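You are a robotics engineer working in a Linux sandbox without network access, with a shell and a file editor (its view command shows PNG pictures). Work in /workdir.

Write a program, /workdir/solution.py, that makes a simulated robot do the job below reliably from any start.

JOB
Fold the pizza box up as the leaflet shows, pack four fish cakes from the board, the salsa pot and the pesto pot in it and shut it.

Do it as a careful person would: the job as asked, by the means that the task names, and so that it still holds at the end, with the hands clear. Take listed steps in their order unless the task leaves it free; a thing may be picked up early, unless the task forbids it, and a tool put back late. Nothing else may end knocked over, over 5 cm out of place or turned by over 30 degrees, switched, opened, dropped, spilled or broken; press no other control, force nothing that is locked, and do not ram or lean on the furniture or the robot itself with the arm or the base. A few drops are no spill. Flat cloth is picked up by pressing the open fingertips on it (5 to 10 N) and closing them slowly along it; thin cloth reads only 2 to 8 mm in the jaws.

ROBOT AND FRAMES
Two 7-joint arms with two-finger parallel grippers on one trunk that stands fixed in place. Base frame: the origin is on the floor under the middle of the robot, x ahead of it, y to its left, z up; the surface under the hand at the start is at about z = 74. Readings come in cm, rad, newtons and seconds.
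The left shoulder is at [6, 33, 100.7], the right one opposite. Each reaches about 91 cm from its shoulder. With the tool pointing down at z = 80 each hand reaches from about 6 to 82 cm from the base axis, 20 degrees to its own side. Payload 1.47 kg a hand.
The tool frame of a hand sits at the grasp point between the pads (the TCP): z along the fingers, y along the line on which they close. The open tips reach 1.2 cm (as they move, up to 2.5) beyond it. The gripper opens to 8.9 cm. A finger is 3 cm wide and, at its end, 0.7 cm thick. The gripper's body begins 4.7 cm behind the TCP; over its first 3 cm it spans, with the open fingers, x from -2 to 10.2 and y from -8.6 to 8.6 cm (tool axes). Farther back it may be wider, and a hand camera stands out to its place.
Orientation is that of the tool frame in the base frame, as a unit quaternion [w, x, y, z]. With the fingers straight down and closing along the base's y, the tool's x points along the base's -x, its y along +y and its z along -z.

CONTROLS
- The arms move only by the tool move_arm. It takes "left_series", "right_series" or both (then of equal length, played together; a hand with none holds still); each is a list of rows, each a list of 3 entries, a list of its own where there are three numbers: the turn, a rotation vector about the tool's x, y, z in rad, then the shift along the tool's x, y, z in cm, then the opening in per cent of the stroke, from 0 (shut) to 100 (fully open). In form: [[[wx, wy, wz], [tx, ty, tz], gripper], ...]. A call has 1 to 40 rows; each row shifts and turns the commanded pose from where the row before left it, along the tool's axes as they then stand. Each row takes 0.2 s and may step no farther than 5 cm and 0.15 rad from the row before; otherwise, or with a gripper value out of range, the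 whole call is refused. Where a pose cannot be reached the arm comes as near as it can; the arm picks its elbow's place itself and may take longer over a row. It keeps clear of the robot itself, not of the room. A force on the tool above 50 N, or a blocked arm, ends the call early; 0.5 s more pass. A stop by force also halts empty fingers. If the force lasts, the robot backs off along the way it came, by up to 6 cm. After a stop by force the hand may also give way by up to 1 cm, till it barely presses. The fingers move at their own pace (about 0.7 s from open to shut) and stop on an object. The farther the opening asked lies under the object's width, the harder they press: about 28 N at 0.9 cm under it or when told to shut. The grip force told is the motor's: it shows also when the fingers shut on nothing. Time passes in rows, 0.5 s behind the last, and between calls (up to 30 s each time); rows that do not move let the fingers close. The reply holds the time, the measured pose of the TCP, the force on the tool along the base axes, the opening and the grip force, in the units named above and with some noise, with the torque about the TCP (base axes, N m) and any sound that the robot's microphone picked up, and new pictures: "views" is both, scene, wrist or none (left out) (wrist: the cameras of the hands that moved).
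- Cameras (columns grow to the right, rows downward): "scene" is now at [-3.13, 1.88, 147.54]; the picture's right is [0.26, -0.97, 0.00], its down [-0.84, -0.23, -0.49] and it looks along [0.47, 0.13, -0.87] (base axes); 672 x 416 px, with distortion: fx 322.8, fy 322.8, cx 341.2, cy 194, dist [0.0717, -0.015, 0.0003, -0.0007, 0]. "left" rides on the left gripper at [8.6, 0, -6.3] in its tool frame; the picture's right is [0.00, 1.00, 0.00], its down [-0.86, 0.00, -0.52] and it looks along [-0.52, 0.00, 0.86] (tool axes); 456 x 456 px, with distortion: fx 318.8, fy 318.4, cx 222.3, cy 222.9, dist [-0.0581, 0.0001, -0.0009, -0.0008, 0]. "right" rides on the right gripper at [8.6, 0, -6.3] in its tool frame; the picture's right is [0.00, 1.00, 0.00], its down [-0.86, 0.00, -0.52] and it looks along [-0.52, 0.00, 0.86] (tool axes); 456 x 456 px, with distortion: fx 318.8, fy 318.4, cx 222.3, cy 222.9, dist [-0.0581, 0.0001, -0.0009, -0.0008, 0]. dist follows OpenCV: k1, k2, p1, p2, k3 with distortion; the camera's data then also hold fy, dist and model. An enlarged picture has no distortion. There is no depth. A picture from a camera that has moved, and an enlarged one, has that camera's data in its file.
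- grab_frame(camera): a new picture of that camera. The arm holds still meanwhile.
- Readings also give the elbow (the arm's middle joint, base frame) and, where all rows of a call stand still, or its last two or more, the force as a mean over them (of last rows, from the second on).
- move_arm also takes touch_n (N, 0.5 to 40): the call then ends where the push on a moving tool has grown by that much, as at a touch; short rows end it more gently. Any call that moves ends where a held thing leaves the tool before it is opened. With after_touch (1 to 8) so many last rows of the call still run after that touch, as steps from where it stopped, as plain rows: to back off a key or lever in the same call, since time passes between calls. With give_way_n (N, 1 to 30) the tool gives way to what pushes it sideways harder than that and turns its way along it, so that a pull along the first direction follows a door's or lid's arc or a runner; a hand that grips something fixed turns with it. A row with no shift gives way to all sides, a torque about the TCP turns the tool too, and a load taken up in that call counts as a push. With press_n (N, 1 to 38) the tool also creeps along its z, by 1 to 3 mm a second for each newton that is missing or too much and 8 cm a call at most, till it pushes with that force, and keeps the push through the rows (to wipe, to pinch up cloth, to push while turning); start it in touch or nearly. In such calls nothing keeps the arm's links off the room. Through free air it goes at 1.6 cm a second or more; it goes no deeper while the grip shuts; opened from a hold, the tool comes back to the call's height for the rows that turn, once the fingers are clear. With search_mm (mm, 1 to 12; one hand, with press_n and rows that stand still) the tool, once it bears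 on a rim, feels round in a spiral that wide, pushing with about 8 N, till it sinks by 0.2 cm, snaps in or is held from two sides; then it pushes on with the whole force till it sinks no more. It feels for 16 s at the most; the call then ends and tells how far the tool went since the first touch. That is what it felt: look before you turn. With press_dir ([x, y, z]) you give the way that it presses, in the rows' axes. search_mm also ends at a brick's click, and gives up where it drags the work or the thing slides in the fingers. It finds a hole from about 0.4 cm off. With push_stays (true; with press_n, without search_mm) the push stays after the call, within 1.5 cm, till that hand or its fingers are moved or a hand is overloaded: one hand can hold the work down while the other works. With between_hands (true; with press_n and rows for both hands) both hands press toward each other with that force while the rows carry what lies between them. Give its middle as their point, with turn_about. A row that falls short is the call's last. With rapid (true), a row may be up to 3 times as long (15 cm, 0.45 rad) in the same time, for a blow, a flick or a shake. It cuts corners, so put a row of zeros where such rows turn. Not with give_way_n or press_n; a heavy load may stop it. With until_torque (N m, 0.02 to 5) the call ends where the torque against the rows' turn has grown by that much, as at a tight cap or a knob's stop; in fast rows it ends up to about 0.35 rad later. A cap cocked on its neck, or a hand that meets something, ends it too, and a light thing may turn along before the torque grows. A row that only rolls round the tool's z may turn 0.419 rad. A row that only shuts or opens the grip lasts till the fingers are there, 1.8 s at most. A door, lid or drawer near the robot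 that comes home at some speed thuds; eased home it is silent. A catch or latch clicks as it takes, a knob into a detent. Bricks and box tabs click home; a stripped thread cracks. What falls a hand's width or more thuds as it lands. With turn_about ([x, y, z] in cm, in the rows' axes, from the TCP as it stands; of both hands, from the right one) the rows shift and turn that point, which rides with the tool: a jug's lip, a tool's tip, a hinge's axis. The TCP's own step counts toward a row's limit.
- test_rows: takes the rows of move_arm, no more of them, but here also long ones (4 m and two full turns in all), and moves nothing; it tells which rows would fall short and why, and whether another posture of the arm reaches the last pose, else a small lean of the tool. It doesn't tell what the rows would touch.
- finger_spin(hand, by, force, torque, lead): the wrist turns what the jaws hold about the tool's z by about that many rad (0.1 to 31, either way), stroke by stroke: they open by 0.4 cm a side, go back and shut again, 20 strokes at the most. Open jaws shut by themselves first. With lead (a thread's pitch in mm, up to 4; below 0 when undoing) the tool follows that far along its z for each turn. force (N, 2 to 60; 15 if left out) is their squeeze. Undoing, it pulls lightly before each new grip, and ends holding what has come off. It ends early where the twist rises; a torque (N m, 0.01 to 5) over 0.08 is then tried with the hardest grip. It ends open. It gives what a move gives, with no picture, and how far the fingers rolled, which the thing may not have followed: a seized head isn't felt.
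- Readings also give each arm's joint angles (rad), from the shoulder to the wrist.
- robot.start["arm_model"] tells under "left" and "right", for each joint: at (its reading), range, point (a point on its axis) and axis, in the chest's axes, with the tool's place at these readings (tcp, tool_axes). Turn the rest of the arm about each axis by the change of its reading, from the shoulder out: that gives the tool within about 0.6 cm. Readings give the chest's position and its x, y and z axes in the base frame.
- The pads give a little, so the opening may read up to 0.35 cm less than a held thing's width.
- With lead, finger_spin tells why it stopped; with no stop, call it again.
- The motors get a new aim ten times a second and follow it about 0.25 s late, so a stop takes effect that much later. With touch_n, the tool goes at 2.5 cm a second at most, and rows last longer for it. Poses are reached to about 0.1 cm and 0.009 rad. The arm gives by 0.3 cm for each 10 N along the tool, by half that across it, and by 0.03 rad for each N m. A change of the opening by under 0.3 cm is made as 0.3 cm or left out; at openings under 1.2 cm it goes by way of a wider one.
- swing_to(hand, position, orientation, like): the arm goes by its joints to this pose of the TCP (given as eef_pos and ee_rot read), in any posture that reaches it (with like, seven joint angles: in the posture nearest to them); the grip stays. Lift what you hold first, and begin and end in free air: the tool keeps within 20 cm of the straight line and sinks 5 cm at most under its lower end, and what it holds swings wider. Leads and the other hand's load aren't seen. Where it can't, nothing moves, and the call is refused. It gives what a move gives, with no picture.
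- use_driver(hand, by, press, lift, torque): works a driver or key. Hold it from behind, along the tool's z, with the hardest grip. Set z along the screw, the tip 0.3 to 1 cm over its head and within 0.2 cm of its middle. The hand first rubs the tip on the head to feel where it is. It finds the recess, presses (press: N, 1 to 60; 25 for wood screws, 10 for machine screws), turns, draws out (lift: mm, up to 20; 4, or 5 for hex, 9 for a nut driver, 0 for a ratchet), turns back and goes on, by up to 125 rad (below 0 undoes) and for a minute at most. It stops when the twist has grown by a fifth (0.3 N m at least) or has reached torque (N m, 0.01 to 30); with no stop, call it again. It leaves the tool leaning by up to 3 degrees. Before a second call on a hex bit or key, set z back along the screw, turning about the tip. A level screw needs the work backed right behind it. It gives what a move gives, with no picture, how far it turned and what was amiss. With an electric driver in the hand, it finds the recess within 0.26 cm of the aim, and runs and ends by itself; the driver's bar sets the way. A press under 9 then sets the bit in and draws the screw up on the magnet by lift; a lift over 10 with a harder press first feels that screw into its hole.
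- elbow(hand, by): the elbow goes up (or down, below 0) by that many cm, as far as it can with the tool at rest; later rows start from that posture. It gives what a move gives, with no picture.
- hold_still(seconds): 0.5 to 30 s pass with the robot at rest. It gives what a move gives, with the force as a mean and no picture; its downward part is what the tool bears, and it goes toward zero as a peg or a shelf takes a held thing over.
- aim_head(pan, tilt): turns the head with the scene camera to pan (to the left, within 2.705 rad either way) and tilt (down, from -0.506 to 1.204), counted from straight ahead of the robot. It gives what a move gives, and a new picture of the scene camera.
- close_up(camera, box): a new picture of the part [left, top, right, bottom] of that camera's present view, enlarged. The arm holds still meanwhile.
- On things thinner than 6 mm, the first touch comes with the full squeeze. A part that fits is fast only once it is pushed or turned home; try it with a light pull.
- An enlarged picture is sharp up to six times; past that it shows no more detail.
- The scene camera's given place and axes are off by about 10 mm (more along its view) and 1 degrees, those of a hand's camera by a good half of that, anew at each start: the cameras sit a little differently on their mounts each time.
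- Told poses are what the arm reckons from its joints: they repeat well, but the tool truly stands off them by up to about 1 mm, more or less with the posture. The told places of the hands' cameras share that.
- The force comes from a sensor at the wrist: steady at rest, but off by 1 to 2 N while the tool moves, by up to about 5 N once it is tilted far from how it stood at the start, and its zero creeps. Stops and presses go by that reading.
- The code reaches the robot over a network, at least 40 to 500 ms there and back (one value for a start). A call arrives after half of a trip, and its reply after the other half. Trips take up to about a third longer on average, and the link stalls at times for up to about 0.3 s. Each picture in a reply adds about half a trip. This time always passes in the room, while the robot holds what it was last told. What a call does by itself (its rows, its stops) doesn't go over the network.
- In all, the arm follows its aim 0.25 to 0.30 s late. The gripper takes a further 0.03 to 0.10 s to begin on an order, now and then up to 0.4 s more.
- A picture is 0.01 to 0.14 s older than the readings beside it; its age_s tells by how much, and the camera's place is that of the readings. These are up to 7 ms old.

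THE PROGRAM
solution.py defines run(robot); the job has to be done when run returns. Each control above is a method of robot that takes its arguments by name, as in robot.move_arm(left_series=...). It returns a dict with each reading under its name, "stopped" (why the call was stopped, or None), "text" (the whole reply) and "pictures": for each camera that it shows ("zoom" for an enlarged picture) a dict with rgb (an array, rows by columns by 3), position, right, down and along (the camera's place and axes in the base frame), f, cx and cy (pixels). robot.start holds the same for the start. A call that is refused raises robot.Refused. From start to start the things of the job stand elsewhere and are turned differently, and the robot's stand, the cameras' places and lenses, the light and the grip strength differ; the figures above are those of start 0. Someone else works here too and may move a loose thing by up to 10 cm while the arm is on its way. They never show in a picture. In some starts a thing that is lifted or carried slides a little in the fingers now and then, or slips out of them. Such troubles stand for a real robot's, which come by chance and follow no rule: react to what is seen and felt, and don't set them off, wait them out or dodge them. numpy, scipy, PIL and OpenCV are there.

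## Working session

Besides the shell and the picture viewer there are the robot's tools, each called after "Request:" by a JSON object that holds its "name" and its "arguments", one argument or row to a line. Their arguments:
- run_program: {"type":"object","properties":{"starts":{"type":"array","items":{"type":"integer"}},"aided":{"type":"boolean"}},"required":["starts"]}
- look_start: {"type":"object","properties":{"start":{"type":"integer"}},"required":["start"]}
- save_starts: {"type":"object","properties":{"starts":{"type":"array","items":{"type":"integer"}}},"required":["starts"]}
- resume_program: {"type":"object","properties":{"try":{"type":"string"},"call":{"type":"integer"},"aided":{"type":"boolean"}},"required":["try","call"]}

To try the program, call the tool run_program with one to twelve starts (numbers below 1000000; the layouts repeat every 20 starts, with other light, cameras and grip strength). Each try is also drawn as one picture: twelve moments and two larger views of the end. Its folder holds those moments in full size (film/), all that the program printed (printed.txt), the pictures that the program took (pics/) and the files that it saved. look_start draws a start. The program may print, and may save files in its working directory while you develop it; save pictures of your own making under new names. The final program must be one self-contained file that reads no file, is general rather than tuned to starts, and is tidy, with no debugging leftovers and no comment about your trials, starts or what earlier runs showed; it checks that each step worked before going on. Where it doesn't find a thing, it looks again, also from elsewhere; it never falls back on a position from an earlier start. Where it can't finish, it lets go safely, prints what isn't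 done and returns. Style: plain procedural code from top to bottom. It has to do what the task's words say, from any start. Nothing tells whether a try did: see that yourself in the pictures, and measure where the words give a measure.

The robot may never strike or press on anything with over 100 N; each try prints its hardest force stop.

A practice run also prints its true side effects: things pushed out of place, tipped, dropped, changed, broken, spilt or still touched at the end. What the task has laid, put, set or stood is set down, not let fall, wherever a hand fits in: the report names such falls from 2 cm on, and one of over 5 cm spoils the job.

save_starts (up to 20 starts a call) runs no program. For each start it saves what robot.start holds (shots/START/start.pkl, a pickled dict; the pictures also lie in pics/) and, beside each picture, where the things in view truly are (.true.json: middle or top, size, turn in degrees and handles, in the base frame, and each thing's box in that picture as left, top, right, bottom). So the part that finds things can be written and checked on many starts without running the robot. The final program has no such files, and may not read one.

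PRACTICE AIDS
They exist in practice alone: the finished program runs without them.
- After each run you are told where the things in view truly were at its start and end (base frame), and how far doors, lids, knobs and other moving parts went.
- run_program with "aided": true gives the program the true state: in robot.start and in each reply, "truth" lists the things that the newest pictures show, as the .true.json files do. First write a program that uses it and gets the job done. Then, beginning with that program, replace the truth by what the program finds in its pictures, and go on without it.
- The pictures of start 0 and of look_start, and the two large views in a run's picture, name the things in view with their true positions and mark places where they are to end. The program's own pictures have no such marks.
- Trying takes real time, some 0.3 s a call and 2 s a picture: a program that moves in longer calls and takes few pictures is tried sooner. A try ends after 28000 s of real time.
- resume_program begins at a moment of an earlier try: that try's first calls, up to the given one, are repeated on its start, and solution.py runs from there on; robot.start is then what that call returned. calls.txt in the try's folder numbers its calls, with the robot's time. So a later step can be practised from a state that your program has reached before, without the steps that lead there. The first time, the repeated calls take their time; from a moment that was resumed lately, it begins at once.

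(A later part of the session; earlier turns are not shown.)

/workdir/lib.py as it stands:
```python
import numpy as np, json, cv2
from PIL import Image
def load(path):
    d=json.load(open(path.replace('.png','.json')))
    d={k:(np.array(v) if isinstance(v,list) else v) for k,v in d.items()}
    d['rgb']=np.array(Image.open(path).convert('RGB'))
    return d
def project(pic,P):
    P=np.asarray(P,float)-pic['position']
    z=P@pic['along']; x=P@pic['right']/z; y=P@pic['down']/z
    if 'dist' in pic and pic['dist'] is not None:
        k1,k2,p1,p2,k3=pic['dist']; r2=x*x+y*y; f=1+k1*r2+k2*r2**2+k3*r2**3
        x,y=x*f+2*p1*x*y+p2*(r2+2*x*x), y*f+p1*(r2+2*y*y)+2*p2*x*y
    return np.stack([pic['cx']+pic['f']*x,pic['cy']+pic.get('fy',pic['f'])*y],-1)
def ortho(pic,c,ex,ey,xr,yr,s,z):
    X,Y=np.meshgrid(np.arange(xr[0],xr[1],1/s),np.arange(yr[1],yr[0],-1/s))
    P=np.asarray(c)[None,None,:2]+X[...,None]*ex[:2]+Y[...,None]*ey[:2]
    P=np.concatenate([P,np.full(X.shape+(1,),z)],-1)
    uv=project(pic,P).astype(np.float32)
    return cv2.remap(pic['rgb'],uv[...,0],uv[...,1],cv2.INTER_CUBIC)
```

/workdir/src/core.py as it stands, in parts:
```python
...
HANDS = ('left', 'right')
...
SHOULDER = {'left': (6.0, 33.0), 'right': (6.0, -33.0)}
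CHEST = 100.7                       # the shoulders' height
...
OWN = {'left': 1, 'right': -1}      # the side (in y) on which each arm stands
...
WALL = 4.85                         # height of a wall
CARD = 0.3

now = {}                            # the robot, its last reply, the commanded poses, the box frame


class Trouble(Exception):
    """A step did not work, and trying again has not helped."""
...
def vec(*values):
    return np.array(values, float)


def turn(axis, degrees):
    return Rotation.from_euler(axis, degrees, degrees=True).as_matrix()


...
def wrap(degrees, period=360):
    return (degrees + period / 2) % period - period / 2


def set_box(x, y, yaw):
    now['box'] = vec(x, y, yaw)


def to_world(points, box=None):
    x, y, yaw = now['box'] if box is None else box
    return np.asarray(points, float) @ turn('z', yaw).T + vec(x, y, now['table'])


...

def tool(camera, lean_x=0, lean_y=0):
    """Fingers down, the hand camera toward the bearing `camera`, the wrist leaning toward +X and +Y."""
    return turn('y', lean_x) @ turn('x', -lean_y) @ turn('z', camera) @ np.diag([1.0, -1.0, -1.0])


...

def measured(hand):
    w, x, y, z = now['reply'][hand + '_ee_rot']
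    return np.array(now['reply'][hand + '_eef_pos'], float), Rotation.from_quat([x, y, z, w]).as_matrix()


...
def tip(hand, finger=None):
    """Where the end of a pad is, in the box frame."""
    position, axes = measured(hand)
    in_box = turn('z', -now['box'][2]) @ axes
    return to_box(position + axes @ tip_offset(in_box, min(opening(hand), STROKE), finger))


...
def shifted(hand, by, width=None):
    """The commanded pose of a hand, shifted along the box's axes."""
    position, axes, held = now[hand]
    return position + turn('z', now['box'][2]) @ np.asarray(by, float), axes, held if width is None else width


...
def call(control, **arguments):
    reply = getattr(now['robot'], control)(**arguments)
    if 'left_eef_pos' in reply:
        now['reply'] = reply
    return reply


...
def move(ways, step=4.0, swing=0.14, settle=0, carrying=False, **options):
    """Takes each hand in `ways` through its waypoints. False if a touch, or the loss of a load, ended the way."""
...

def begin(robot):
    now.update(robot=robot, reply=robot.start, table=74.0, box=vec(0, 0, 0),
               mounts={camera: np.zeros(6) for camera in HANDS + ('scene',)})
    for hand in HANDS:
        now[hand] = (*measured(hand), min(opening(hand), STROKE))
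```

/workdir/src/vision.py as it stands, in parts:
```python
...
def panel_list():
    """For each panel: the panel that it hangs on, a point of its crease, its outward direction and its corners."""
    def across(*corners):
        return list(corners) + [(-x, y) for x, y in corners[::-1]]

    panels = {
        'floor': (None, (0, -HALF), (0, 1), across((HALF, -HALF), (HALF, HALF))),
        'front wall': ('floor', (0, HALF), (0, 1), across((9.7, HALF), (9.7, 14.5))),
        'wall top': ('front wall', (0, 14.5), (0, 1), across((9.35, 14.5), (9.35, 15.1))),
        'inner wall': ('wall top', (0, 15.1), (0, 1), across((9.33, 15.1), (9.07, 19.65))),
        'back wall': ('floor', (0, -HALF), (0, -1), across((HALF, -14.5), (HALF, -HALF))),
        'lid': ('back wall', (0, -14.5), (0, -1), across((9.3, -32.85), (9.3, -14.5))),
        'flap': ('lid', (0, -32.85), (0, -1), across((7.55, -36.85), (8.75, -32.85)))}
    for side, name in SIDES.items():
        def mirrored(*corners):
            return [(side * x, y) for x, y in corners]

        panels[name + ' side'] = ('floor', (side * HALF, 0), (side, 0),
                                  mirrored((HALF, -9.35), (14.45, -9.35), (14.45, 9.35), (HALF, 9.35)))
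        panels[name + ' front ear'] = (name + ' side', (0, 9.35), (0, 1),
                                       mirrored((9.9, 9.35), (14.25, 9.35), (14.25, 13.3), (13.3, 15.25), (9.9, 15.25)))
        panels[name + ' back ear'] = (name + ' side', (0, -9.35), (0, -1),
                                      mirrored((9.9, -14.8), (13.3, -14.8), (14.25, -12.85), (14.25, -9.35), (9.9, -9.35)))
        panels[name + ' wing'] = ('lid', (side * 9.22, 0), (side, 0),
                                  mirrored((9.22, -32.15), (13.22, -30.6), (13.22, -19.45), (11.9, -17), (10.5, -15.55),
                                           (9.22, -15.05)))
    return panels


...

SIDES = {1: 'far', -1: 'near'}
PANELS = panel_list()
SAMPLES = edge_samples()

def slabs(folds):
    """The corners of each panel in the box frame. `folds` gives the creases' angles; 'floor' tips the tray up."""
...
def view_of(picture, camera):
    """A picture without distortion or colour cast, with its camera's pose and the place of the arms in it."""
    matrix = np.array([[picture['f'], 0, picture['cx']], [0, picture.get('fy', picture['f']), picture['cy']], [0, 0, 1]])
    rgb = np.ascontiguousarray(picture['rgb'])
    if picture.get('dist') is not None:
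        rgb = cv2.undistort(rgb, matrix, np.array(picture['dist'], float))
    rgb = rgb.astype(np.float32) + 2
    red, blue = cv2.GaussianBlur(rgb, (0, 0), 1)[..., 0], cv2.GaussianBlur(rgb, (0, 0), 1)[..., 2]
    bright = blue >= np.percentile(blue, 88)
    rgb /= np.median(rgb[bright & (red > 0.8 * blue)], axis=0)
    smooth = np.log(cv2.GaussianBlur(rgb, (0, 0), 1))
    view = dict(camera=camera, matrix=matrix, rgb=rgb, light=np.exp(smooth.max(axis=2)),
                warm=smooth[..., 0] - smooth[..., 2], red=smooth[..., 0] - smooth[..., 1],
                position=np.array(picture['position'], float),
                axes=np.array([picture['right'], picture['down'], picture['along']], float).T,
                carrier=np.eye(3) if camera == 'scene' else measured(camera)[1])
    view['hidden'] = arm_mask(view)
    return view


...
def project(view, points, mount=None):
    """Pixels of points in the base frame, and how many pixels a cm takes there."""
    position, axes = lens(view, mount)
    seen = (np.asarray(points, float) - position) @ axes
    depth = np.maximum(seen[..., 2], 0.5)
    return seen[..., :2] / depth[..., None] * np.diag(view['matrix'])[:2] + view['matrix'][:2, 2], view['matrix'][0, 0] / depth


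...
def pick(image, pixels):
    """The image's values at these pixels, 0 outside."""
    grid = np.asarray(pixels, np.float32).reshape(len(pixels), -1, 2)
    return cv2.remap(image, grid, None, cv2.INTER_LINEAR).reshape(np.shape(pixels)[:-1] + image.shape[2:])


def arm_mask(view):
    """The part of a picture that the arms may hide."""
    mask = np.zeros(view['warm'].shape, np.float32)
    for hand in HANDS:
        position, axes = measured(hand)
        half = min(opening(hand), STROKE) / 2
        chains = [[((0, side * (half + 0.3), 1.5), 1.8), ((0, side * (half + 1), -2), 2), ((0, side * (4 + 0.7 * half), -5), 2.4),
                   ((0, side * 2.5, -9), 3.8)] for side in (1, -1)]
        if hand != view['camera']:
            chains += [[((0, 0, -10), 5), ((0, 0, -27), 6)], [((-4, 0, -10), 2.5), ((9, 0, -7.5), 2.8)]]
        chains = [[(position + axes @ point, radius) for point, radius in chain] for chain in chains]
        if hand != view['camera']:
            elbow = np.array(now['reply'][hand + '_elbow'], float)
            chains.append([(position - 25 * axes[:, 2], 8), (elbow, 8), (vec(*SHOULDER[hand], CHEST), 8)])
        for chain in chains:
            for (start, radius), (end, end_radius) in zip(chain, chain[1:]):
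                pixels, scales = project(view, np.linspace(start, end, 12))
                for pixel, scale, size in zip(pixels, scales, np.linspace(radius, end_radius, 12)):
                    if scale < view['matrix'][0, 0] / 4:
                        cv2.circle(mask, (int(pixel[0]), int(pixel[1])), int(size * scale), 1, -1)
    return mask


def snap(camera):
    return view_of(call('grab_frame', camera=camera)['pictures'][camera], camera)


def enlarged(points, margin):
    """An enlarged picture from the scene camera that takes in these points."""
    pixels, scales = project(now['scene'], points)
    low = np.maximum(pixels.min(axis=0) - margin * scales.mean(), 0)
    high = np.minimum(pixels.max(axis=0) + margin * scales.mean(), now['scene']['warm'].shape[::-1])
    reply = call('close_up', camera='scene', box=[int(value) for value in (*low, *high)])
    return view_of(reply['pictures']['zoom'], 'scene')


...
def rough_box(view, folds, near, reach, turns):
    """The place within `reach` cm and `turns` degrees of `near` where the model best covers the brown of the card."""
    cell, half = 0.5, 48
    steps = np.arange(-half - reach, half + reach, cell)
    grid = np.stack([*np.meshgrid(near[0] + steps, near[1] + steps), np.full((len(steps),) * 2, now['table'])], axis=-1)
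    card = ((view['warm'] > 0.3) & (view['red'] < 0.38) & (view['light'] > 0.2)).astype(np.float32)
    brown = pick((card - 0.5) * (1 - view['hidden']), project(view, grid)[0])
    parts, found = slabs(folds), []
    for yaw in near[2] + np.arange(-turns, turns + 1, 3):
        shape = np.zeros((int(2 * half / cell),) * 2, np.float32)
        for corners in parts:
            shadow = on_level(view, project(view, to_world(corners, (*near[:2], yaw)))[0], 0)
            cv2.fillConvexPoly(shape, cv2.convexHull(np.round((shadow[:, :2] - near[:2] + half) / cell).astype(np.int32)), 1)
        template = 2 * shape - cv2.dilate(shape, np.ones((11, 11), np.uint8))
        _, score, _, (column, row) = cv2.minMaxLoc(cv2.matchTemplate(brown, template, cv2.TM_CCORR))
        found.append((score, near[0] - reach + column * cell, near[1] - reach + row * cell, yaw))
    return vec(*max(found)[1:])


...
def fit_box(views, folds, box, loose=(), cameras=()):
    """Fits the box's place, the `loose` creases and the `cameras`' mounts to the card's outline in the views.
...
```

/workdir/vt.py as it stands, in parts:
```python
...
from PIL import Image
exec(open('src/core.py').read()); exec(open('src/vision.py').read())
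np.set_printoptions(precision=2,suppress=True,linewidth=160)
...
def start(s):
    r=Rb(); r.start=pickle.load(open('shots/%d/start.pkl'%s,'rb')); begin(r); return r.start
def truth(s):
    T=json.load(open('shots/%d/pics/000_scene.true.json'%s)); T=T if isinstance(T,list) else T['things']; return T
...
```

View /workdir/pics/m.png

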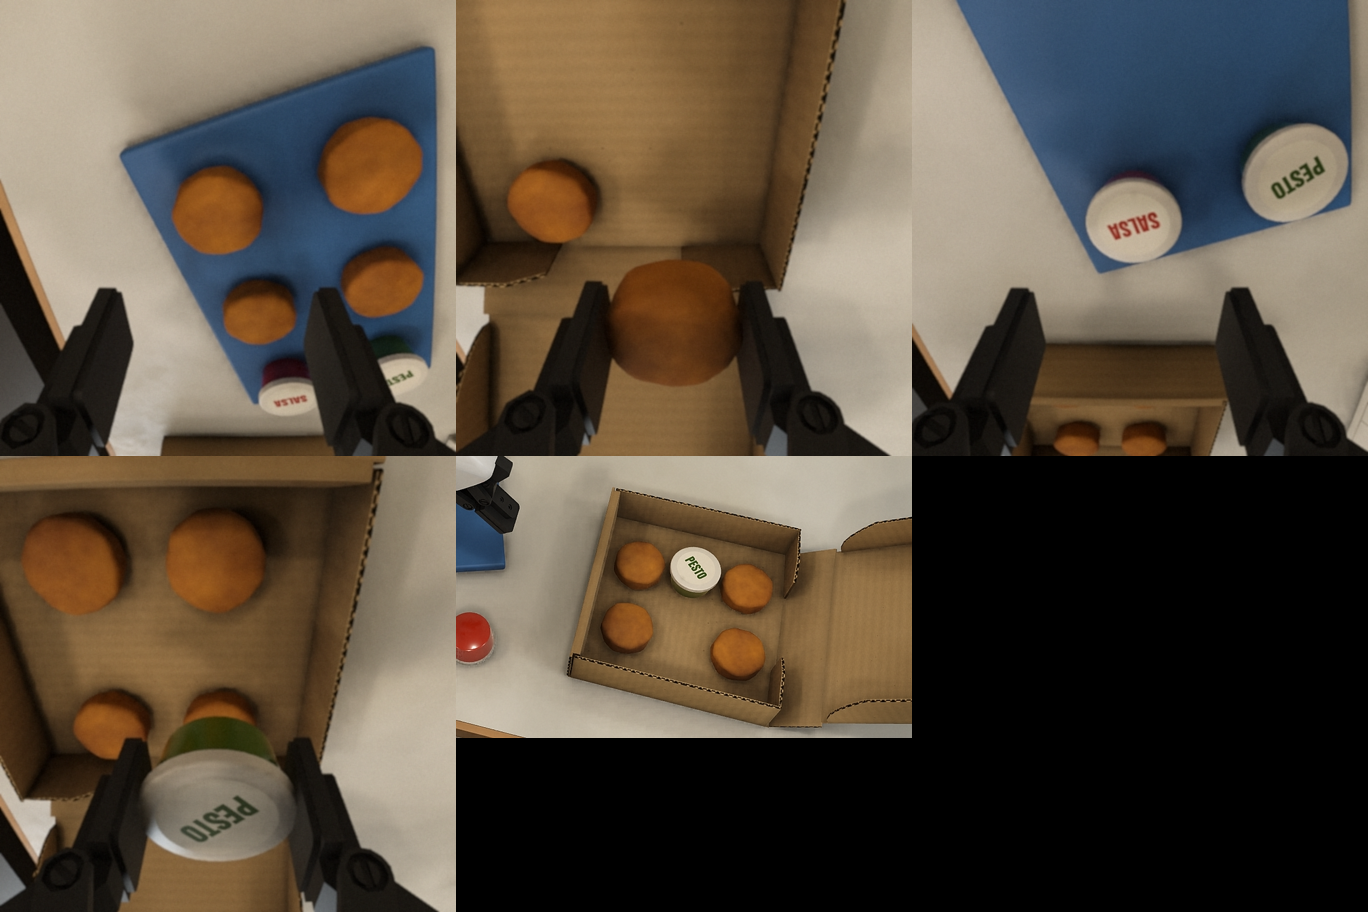

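```bash
cd /workdir && mkdir -p old && cp -r src old/src_a && rm src/x?.py && python3 - <<'E'
import re
p='src/core.py'; s=open(p).read()
s=s.replace('''def tool(camera, lean_x=0, lean_y=0):
    """Fingers down, the hand camera toward the bearing `camera`, the wrist leaning toward +X and +Y."""
    return turn('y', lean_x) @ turn('x', -lean_y) @ turn('z', camera) @ np.diag([1.0, -1.0, -1.0])
''','''def tool(camera, lean_x=0, lean_y=0, rear=0):
    """Fingers down, the hand camera toward the bearing `camera`, the wrist leaning toward +X, +Y and from the camera."""
    return turn('y', lean_x) @ turn('x', -lean_y) @ turn('z', camera) @ np.diag([1.0, -1.0, -1.0]) @ turn('y', rear)


def facing(hand, lean_x=0, lean=0):
    """Jaws across the box, the camera toward the lid, the wrist leaning toward the arm's own side."""
    return tool(-90, lean_x, lean * OWN[hand])


def corner_drop(axes):
    """How far the lowest corner of a fingertip lies under the tip's middle."""
    return 1.6 * abs(axes[2, 0])
''')
s=s.replace('''def measured(hand):''','''def least_rear(hand, waypoints, least=0):
    """The least lean about the jaws' line that brings the waypoints well within the arm's reach."""
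    def stretch(position, axes):
        arm = vec(*SHOULDER[hand], CHEST) - position + 24.7 * axes[:, 2]
        return np.hypot(np.linalg.norm(np.cross(arm, axes[:, 2])) - 7.6, arm @ axes[:, 2])

    for rear in range(least, 45, 3):
        if all(stretch(position, axes @ turn('y', rear)) < 62.5 for position, axes, _ in waypoints):
            return rear
    return 45


def other(hand):
    return 'left' if hand == 'right' else 'right'


def measured(hand):''')
s=s.replace('''    if 'left_eef_pos' in reply:
        now['reply'] = reply
''','''    if 'left_eef_pos' in reply:
        now['reply'] = reply
    now['clicks'] += sum(line.count('click') for line in reply['text'].splitlines() if line.startswith('heard'))
''')
s=s.replace('''    now.update(robot=robot, reply=robot.start, table=74.0, box=vec(0, 0, 0),
               mounts={camera: np.zeros(6) for camera in HANDS + ('scene',)})''','''    now.update(robot=robot, reply=robot.start, table=74.0, box=vec(0, 0, 0), folds={}, clicks=0, white={},
               mounts={camera: np.zeros(6) for camera in HANDS + ('scene',)})''')
s=s.replace('''def begin(robot):''','''def rise(height, *hands):
    """Takes the hands straight up until their fingertips are at least `height` over the table."""
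    ways = {hand: [shifted(hand, (0, 0, height - tip(hand)[2]))] for hand in hands if tip(hand)[2] < height - 0.5}
    move(ways, step=4.9)


def begin(robot):''')
open(p,'w').write(s)

p='src/vision.py'; s=open(p).read()
s=s.replace('''mirrored((9.9, -14.8), (13.3, -14.8), (14.25, -12.85)''','''mirrored((9.9, -14.95), (13.3, -14.95), (14.25, -12.95)''')
s=s.replace('''        panels[name + ' wing'] =''','''        panels[name + ' tab'] = ('inner wall', (0, 19.6), (0, 1), mirrored((3.6, 19.6), (7.2, 19.6), (7.2, 19.93), (3.6, 19.93)))
        panels[name + ' wing'] =''')
s=s.replace('''    red, blue = cv2.GaussianBlur(rgb, (0, 0), 1)[..., 0], cv2.GaussianBlur(rgb, (0, 0), 1)[..., 2]
    bright = blue >= np.percentile(blue, 88)
    rgb /= np.median(rgb[bright & (red > 0.8 * blue)], axis=0)
    smooth = np.log(cv2.GaussianBlur(rgb, (0, 0), 1))
    view = dict(camera=camera, matrix=matrix, rgb=rgb, light''','''    smooth = cv2.GaussianBlur(rgb, (0, 0), 1)
    if camera not in now['white']:
        low, high = np.percentile(smooth[..., 2], (75, 92))
        now['white'][camera] = np.median(smooth[(smooth[..., 2] >= low) & (smooth[..., 2] <= high)], axis=0)
    rgb, smooth = rgb / now['white'][camera], np.log(smooth / now['white'][camera])
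    view = dict(camera=camera, matrix=matrix, size=rgb.shape[1::-1], rgb=rgb, light''')
s=s.replace("now['scene']['warm'].shape[::-1])","now['scene']['size'])")
s=s.replace('''def arm_mask(view):''','''def from_above(view, image, middle, reach, cell, height=0.0):
    """The image laid out on the level `height` round `middle`, rows along y, and the place of each of its cells."""
    steps = np.arange(-reach, reach, cell)
    grid = np.stack([*np.meshgrid(middle[0] + steps, middle[1] + steps),
                     np.full((len(steps),) * 2, now['table'] + height)], axis=-1)
    return pick(image.astype(np.float32), project(view, grid)[0]), grid[..., :2]


def arm_mask(view):''')
s=s.replace('''    steps = np.arange(-half - reach, half + reach, cell)
    grid = np.stack([*np.meshgrid(near[0] + steps, near[1] + steps), np.full((len(steps),) * 2, now['table'])], axis=-1)
    card = ((view['warm'] > 0.3) & (view['red'] < 0.38) & (view['light'] > 0.2)).astype(np.float32)
    brown = pick((card - 0.5) * (1 - view['hidden']), project(view, grid)[0])
''','''    card = (view['warm'] > 0.3) & (view['red'] < 0.38) & (view['light'] > 0.2)
    brown = from_above(view, (card - 0.5) * (1 - view['hidden']), near, half + reach, cell)[0]
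''')
s+='''

def share(hits, *names):
    """Which part of the visible outline of these panels (of all, if none is named) lies where the model has it."""
    chosen = np.concatenate([hits[name] for name in names or PANELS])
    return chosen.sum() / max(len(chosen), 5 if names else 40)


def look():
    """Finds the box anew in an enlarged picture. Returns its creases as measured, and how each panel fits."""
    folds = now['folds']
    loose = [name for name in folds if name not in LOCKED or 'inner wall' not in folds]
    for attempt in range(3):
        views = [enlarged(to_world(np.concatenate(slabs(folds))), 14 if attempt else 3)]
        near = rough_box(views[0], folds, now['box'], 13, 36) if attempt else now['box']
        views += [snap(hand) for hand in HANDS if attempt == 2]
        box, angles, _, hits = fit_box(views, folds, near, loose)
        if share(hits) > 0.7:
            set_box(*box)
            return angles, hits
    raise Trouble('the box is not seen as it should be')


# ---------------------------------------------------------------- finding the other things

def find_board(view):
    """The corners of the blue board, or None."""
    blue, grid = from_above(view, view['warm'] < -0.45, (50, 10), 50, 0.25, BOARD)
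    contours = cv2.findContours((blue > 0.5).astype(np.uint8), cv2.RETR_EXTERNAL, cv2.CHAIN_APPROX_SIMPLE)[0]
    hulls = [cv2.convexHull(grid[contour[:, 0, 1], contour[:, 0, 0]].astype(np.float32)) for contour in contours]
    hull = max(hulls, key=cv2.contourArea, default=None)
    if hull is not None and cv2.contourArea(hull) > 380:
        return cv2.boxPoints(cv2.minAreaRect(hull))


def find_table_edge(view):
    """The x of the wooden strip along the table's near edge, or None."""
    cell = 0.25
    warm, grid = from_above(view, np.where(view['hidden'] > 0, np.nan, view['warm']), (50, -5), 40, cell)
    bare = np.roll(np.abs(warm) < 0.17, -8, axis=1) & np.roll(np.abs(warm) < 0.17, -30, axis=1)
    strip = ((warm > 0.3) & bare)[:, :140].sum(axis=0) * cell
    if strip.max() > 10:
        return grid[0, np.flatnonzero(strip > strip.max() / 2)[-1], 0]


def find_items(view, middle, reach):
    """The kind, the place and the area of colour of each fish cake and pot within `reach` of `middle`."""
    cell, green, items = max(0.08, reach / 200), view['warm'] - view['red'], []
    cake = (view['red'] > 0.38) & (green > 0.5) & (view['light'] > 0.2)
    colours = ((CAKE, cake, 12), ('salsa pot', (view['red'] > 0.3) & (green < 0.2), 0.4),
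               ('pesto pot', (view['red'] < -0.1) & (green > 0.12), 0.4))
    disc = cv2.getStructuringElement(cv2.MORPH_ELLIPSE, (int(2.6 / cell) * 2 + 1,) * 2) * cell ** 2
    for kind, colour, least in colours:
        top, grid = from_above(view, colour & (view['light'] > 0.13) & (view['hidden'] == 0), middle, reach, cell, 3.0)
        for _, place, _ in items:
            top[np.linalg.norm(grid - place, axis=2) < 3.3] = 0
        for _ in range(CONTENTS.count(kind)):
            _, area, _, (column, row) = cv2.minMaxLoc(cv2.filter2D(top, -1, disc, borderType=cv2.BORDER_CONSTANT))
            if area < least:
                break
            place = grid[row, column]
            for _ in range(4):
                weight = top * (np.linalg.norm(grid - place, axis=2) < 2.8)
                place = np.tensordot(weight, grid, 2) / weight.sum()
            top[weight > 0] = 0
            items.append((kind, place, area))
    return items
'''
s=s.replace('''SIDES = {1: 'far', -1: 'near'}
''','''SIDES = {1: 'far', -1: 'near'}
LOCKED = ('front wall', 'wall top', 'inner wall', 'far side', 'near side', 'far front ear', 'near front ear')
''')
open(p,'w').write(s)
p='src/core.py'; s=open(p).read()
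s=s.replace('''CARD = 0.3
''','''CARD = 0.3
BOARD = 1.2                         # the board's thickness
CAKE = 'fish cake'
CONTENTS = [CAKE] * 4 + ['salsa pot', 'pesto pot']
''')
open(p,'w').write(s)
E
cat > vt3.py <<'E'
exec(open('vt.py').read().split("if __name__")[0])
EDGE = [19,18,29,18,35,23,19,28,22,24,19,24,25,25,29,24,29,30,19,18]
for s in range(20):
    st=start(s); t0=time.time(); v=view_of(st['pictures']['scene'],'scene'); T=truth(s); b=[t for t in T if t['name']=='pizza box'][0]; B=vec(*b['centre'][:2],wrap(b['yaw']-180))
    f=fit_box([v],{},rough_box(v,{},vec(45,-15,0),35,60)); bd=find_board(v); e=find_table_edge(v)
    it=find_items(v,bd.mean(0),22) if bd is not None else []
    err=[min(np.linalg.norm(p-t['centre'][:2]) for t in T if t['name']==k) for k,p,a in it if any(t['name']==k for t in T)]
    print(s,f[0]-B,'%.2f'%share(f[3]),None if bd is None else np.round(cv2.minAreaRect(bd)[1],1),e and round(e-EDGE[s],1),''.join(k[0] for k,_,_ in it),np.round(err,1),np.round([a for _,_,a in it],0))
E
python3 vt3.py
```

```text
0 [-0.75  0.23  0.35] 1.00 [17.2 26.8] 0.2 ffffs [1.2 1.1 1.2 1.2 1.9] [17. 16. 16. 16.  2.]
1 [-1.49 -0.52 -0.11] 0.56 [27.3 17.2] 0.5 ffffs [1.9 2.  1.8 1.8 3.8] [17. 17. 17. 17.  3.]
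2 [-0.15  0.69  0.45] 0.65 [17.4 27. ] 0.8 ffffs [1.  1.1 1.2 1.  2.7] [15. 15. 15. 15.  3.]
3 [-1.57  0.25 -0.16] 0.97 [16.9 26.7] 0.5 ffffs [2.1 2.3 2.3 2.1 2.1] [16. 16. 16. 15.  2.]
4 [ 0.88 -1.28 -0.9 ] 0.52 [27.1 17.4] 1.0 ffffp [1.5 1.5 1.6 1.6 2.2] [17. 17. 16. 16.  1.]
5 [-1.38 -0.65  0.25] 0.68 [17.2 27.1] 0.5 ffffs [1.9 1.9 1.9 2.  3.8] [15. 15. 15. 14.  3.]
6 [-0.21 -0.89 -0.36] 0.60 [17.4 27.3] 1.0 ffffs [0.7 0.9 0.8 0.8 2.5] [14. 14. 14. 14.  2.]
7 [-0.33 -1.23 -0.85] 0.44 [16.9 27.3] 1.5 ffffs [1.8 1.9 1.7 1.8 3.5] [13. 13. 13. 13.  2.]
8 [-1.88  0.43  0.3 ] 0.93 [17.  26.7] 1.0 ffffs [3.  2.9 3.1 2.9 5. ] [14. 14. 14. 13.  3.]
9 [-0.09  1.87  0.44] 0.77 [17.1 26.8] 1.0 ffffs [1.7 1.7 1.8 1.8 2.7] [16. 16. 16. 16.  3.]
10 [-0.94 -1.25 -0.39] 1.00 [16.8 26.6] 0.8 ffffs [2.1 2.  1.9 2.2 2.3] [16. 15. 15. 15.  2.]
11 [ 0.2  -0.53 -0.64] 0.48 [17.4 27.3] 0.8 ffffs [0.5 0.4 0.4 0.5 2. ] [15. 15. 15. 15.  2.]
12 [0.89 2.66 0.48] 0.87 [27.5 17.1] 0.8 ffffsp [2.7 2.8 2.7 2.9 2.8 2.5] [17. 17. 16. 16.  5.  2.]
13 [ 0.15 -1.17  1.5 ] 0.83 [16.8 26.8] -0.2 ffffs [1.5 1.8 1.7 1.7 2.9] [14. 14. 14. 14.  2.]
14 [-0.06 -0.37  0.18] 0.70 [27.3 16.9] 0.8 ffffs [0.8 0.7 0.7 0.7 2.7] [17. 17. 16. 16.  2.]
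15 [-0.42  1.99  0.86] 0.79 [27.5 16.8] 0.8 ffffsp [2.2 2.  2.3 2.1 2.1 3. ] [17. 17. 17. 16.  4.  1.]
16 [ 0.35 -0.86  0.25] 0.76 [17.1 26.4] 1.2 ffffsp [2.  1.7 2.1 1.8 3.1 3.3] [16. 16. 16. 15.  4.  1.]
17 [-0.17  0.72 -0.38] 0.90 [17.3 26.9] -0.2 ffffs [0.9 0.9 0.8 0.9 2.7] [14. 14. 14. 13.  1.]
18 [0.02 3.64 0.54] 0.70 [27.4 17. ] 0.8 ffffs [3.7 3.8 4.  3.8 3.4] [15. 15. 15. 14.  2.]
19 [-1.26  0.66  0.43] 1.00 [27. 17.] 0.5 ffffs [1.9 1.9 2.  2.  3.9] [16. 16. 15. 15.  3.]
```

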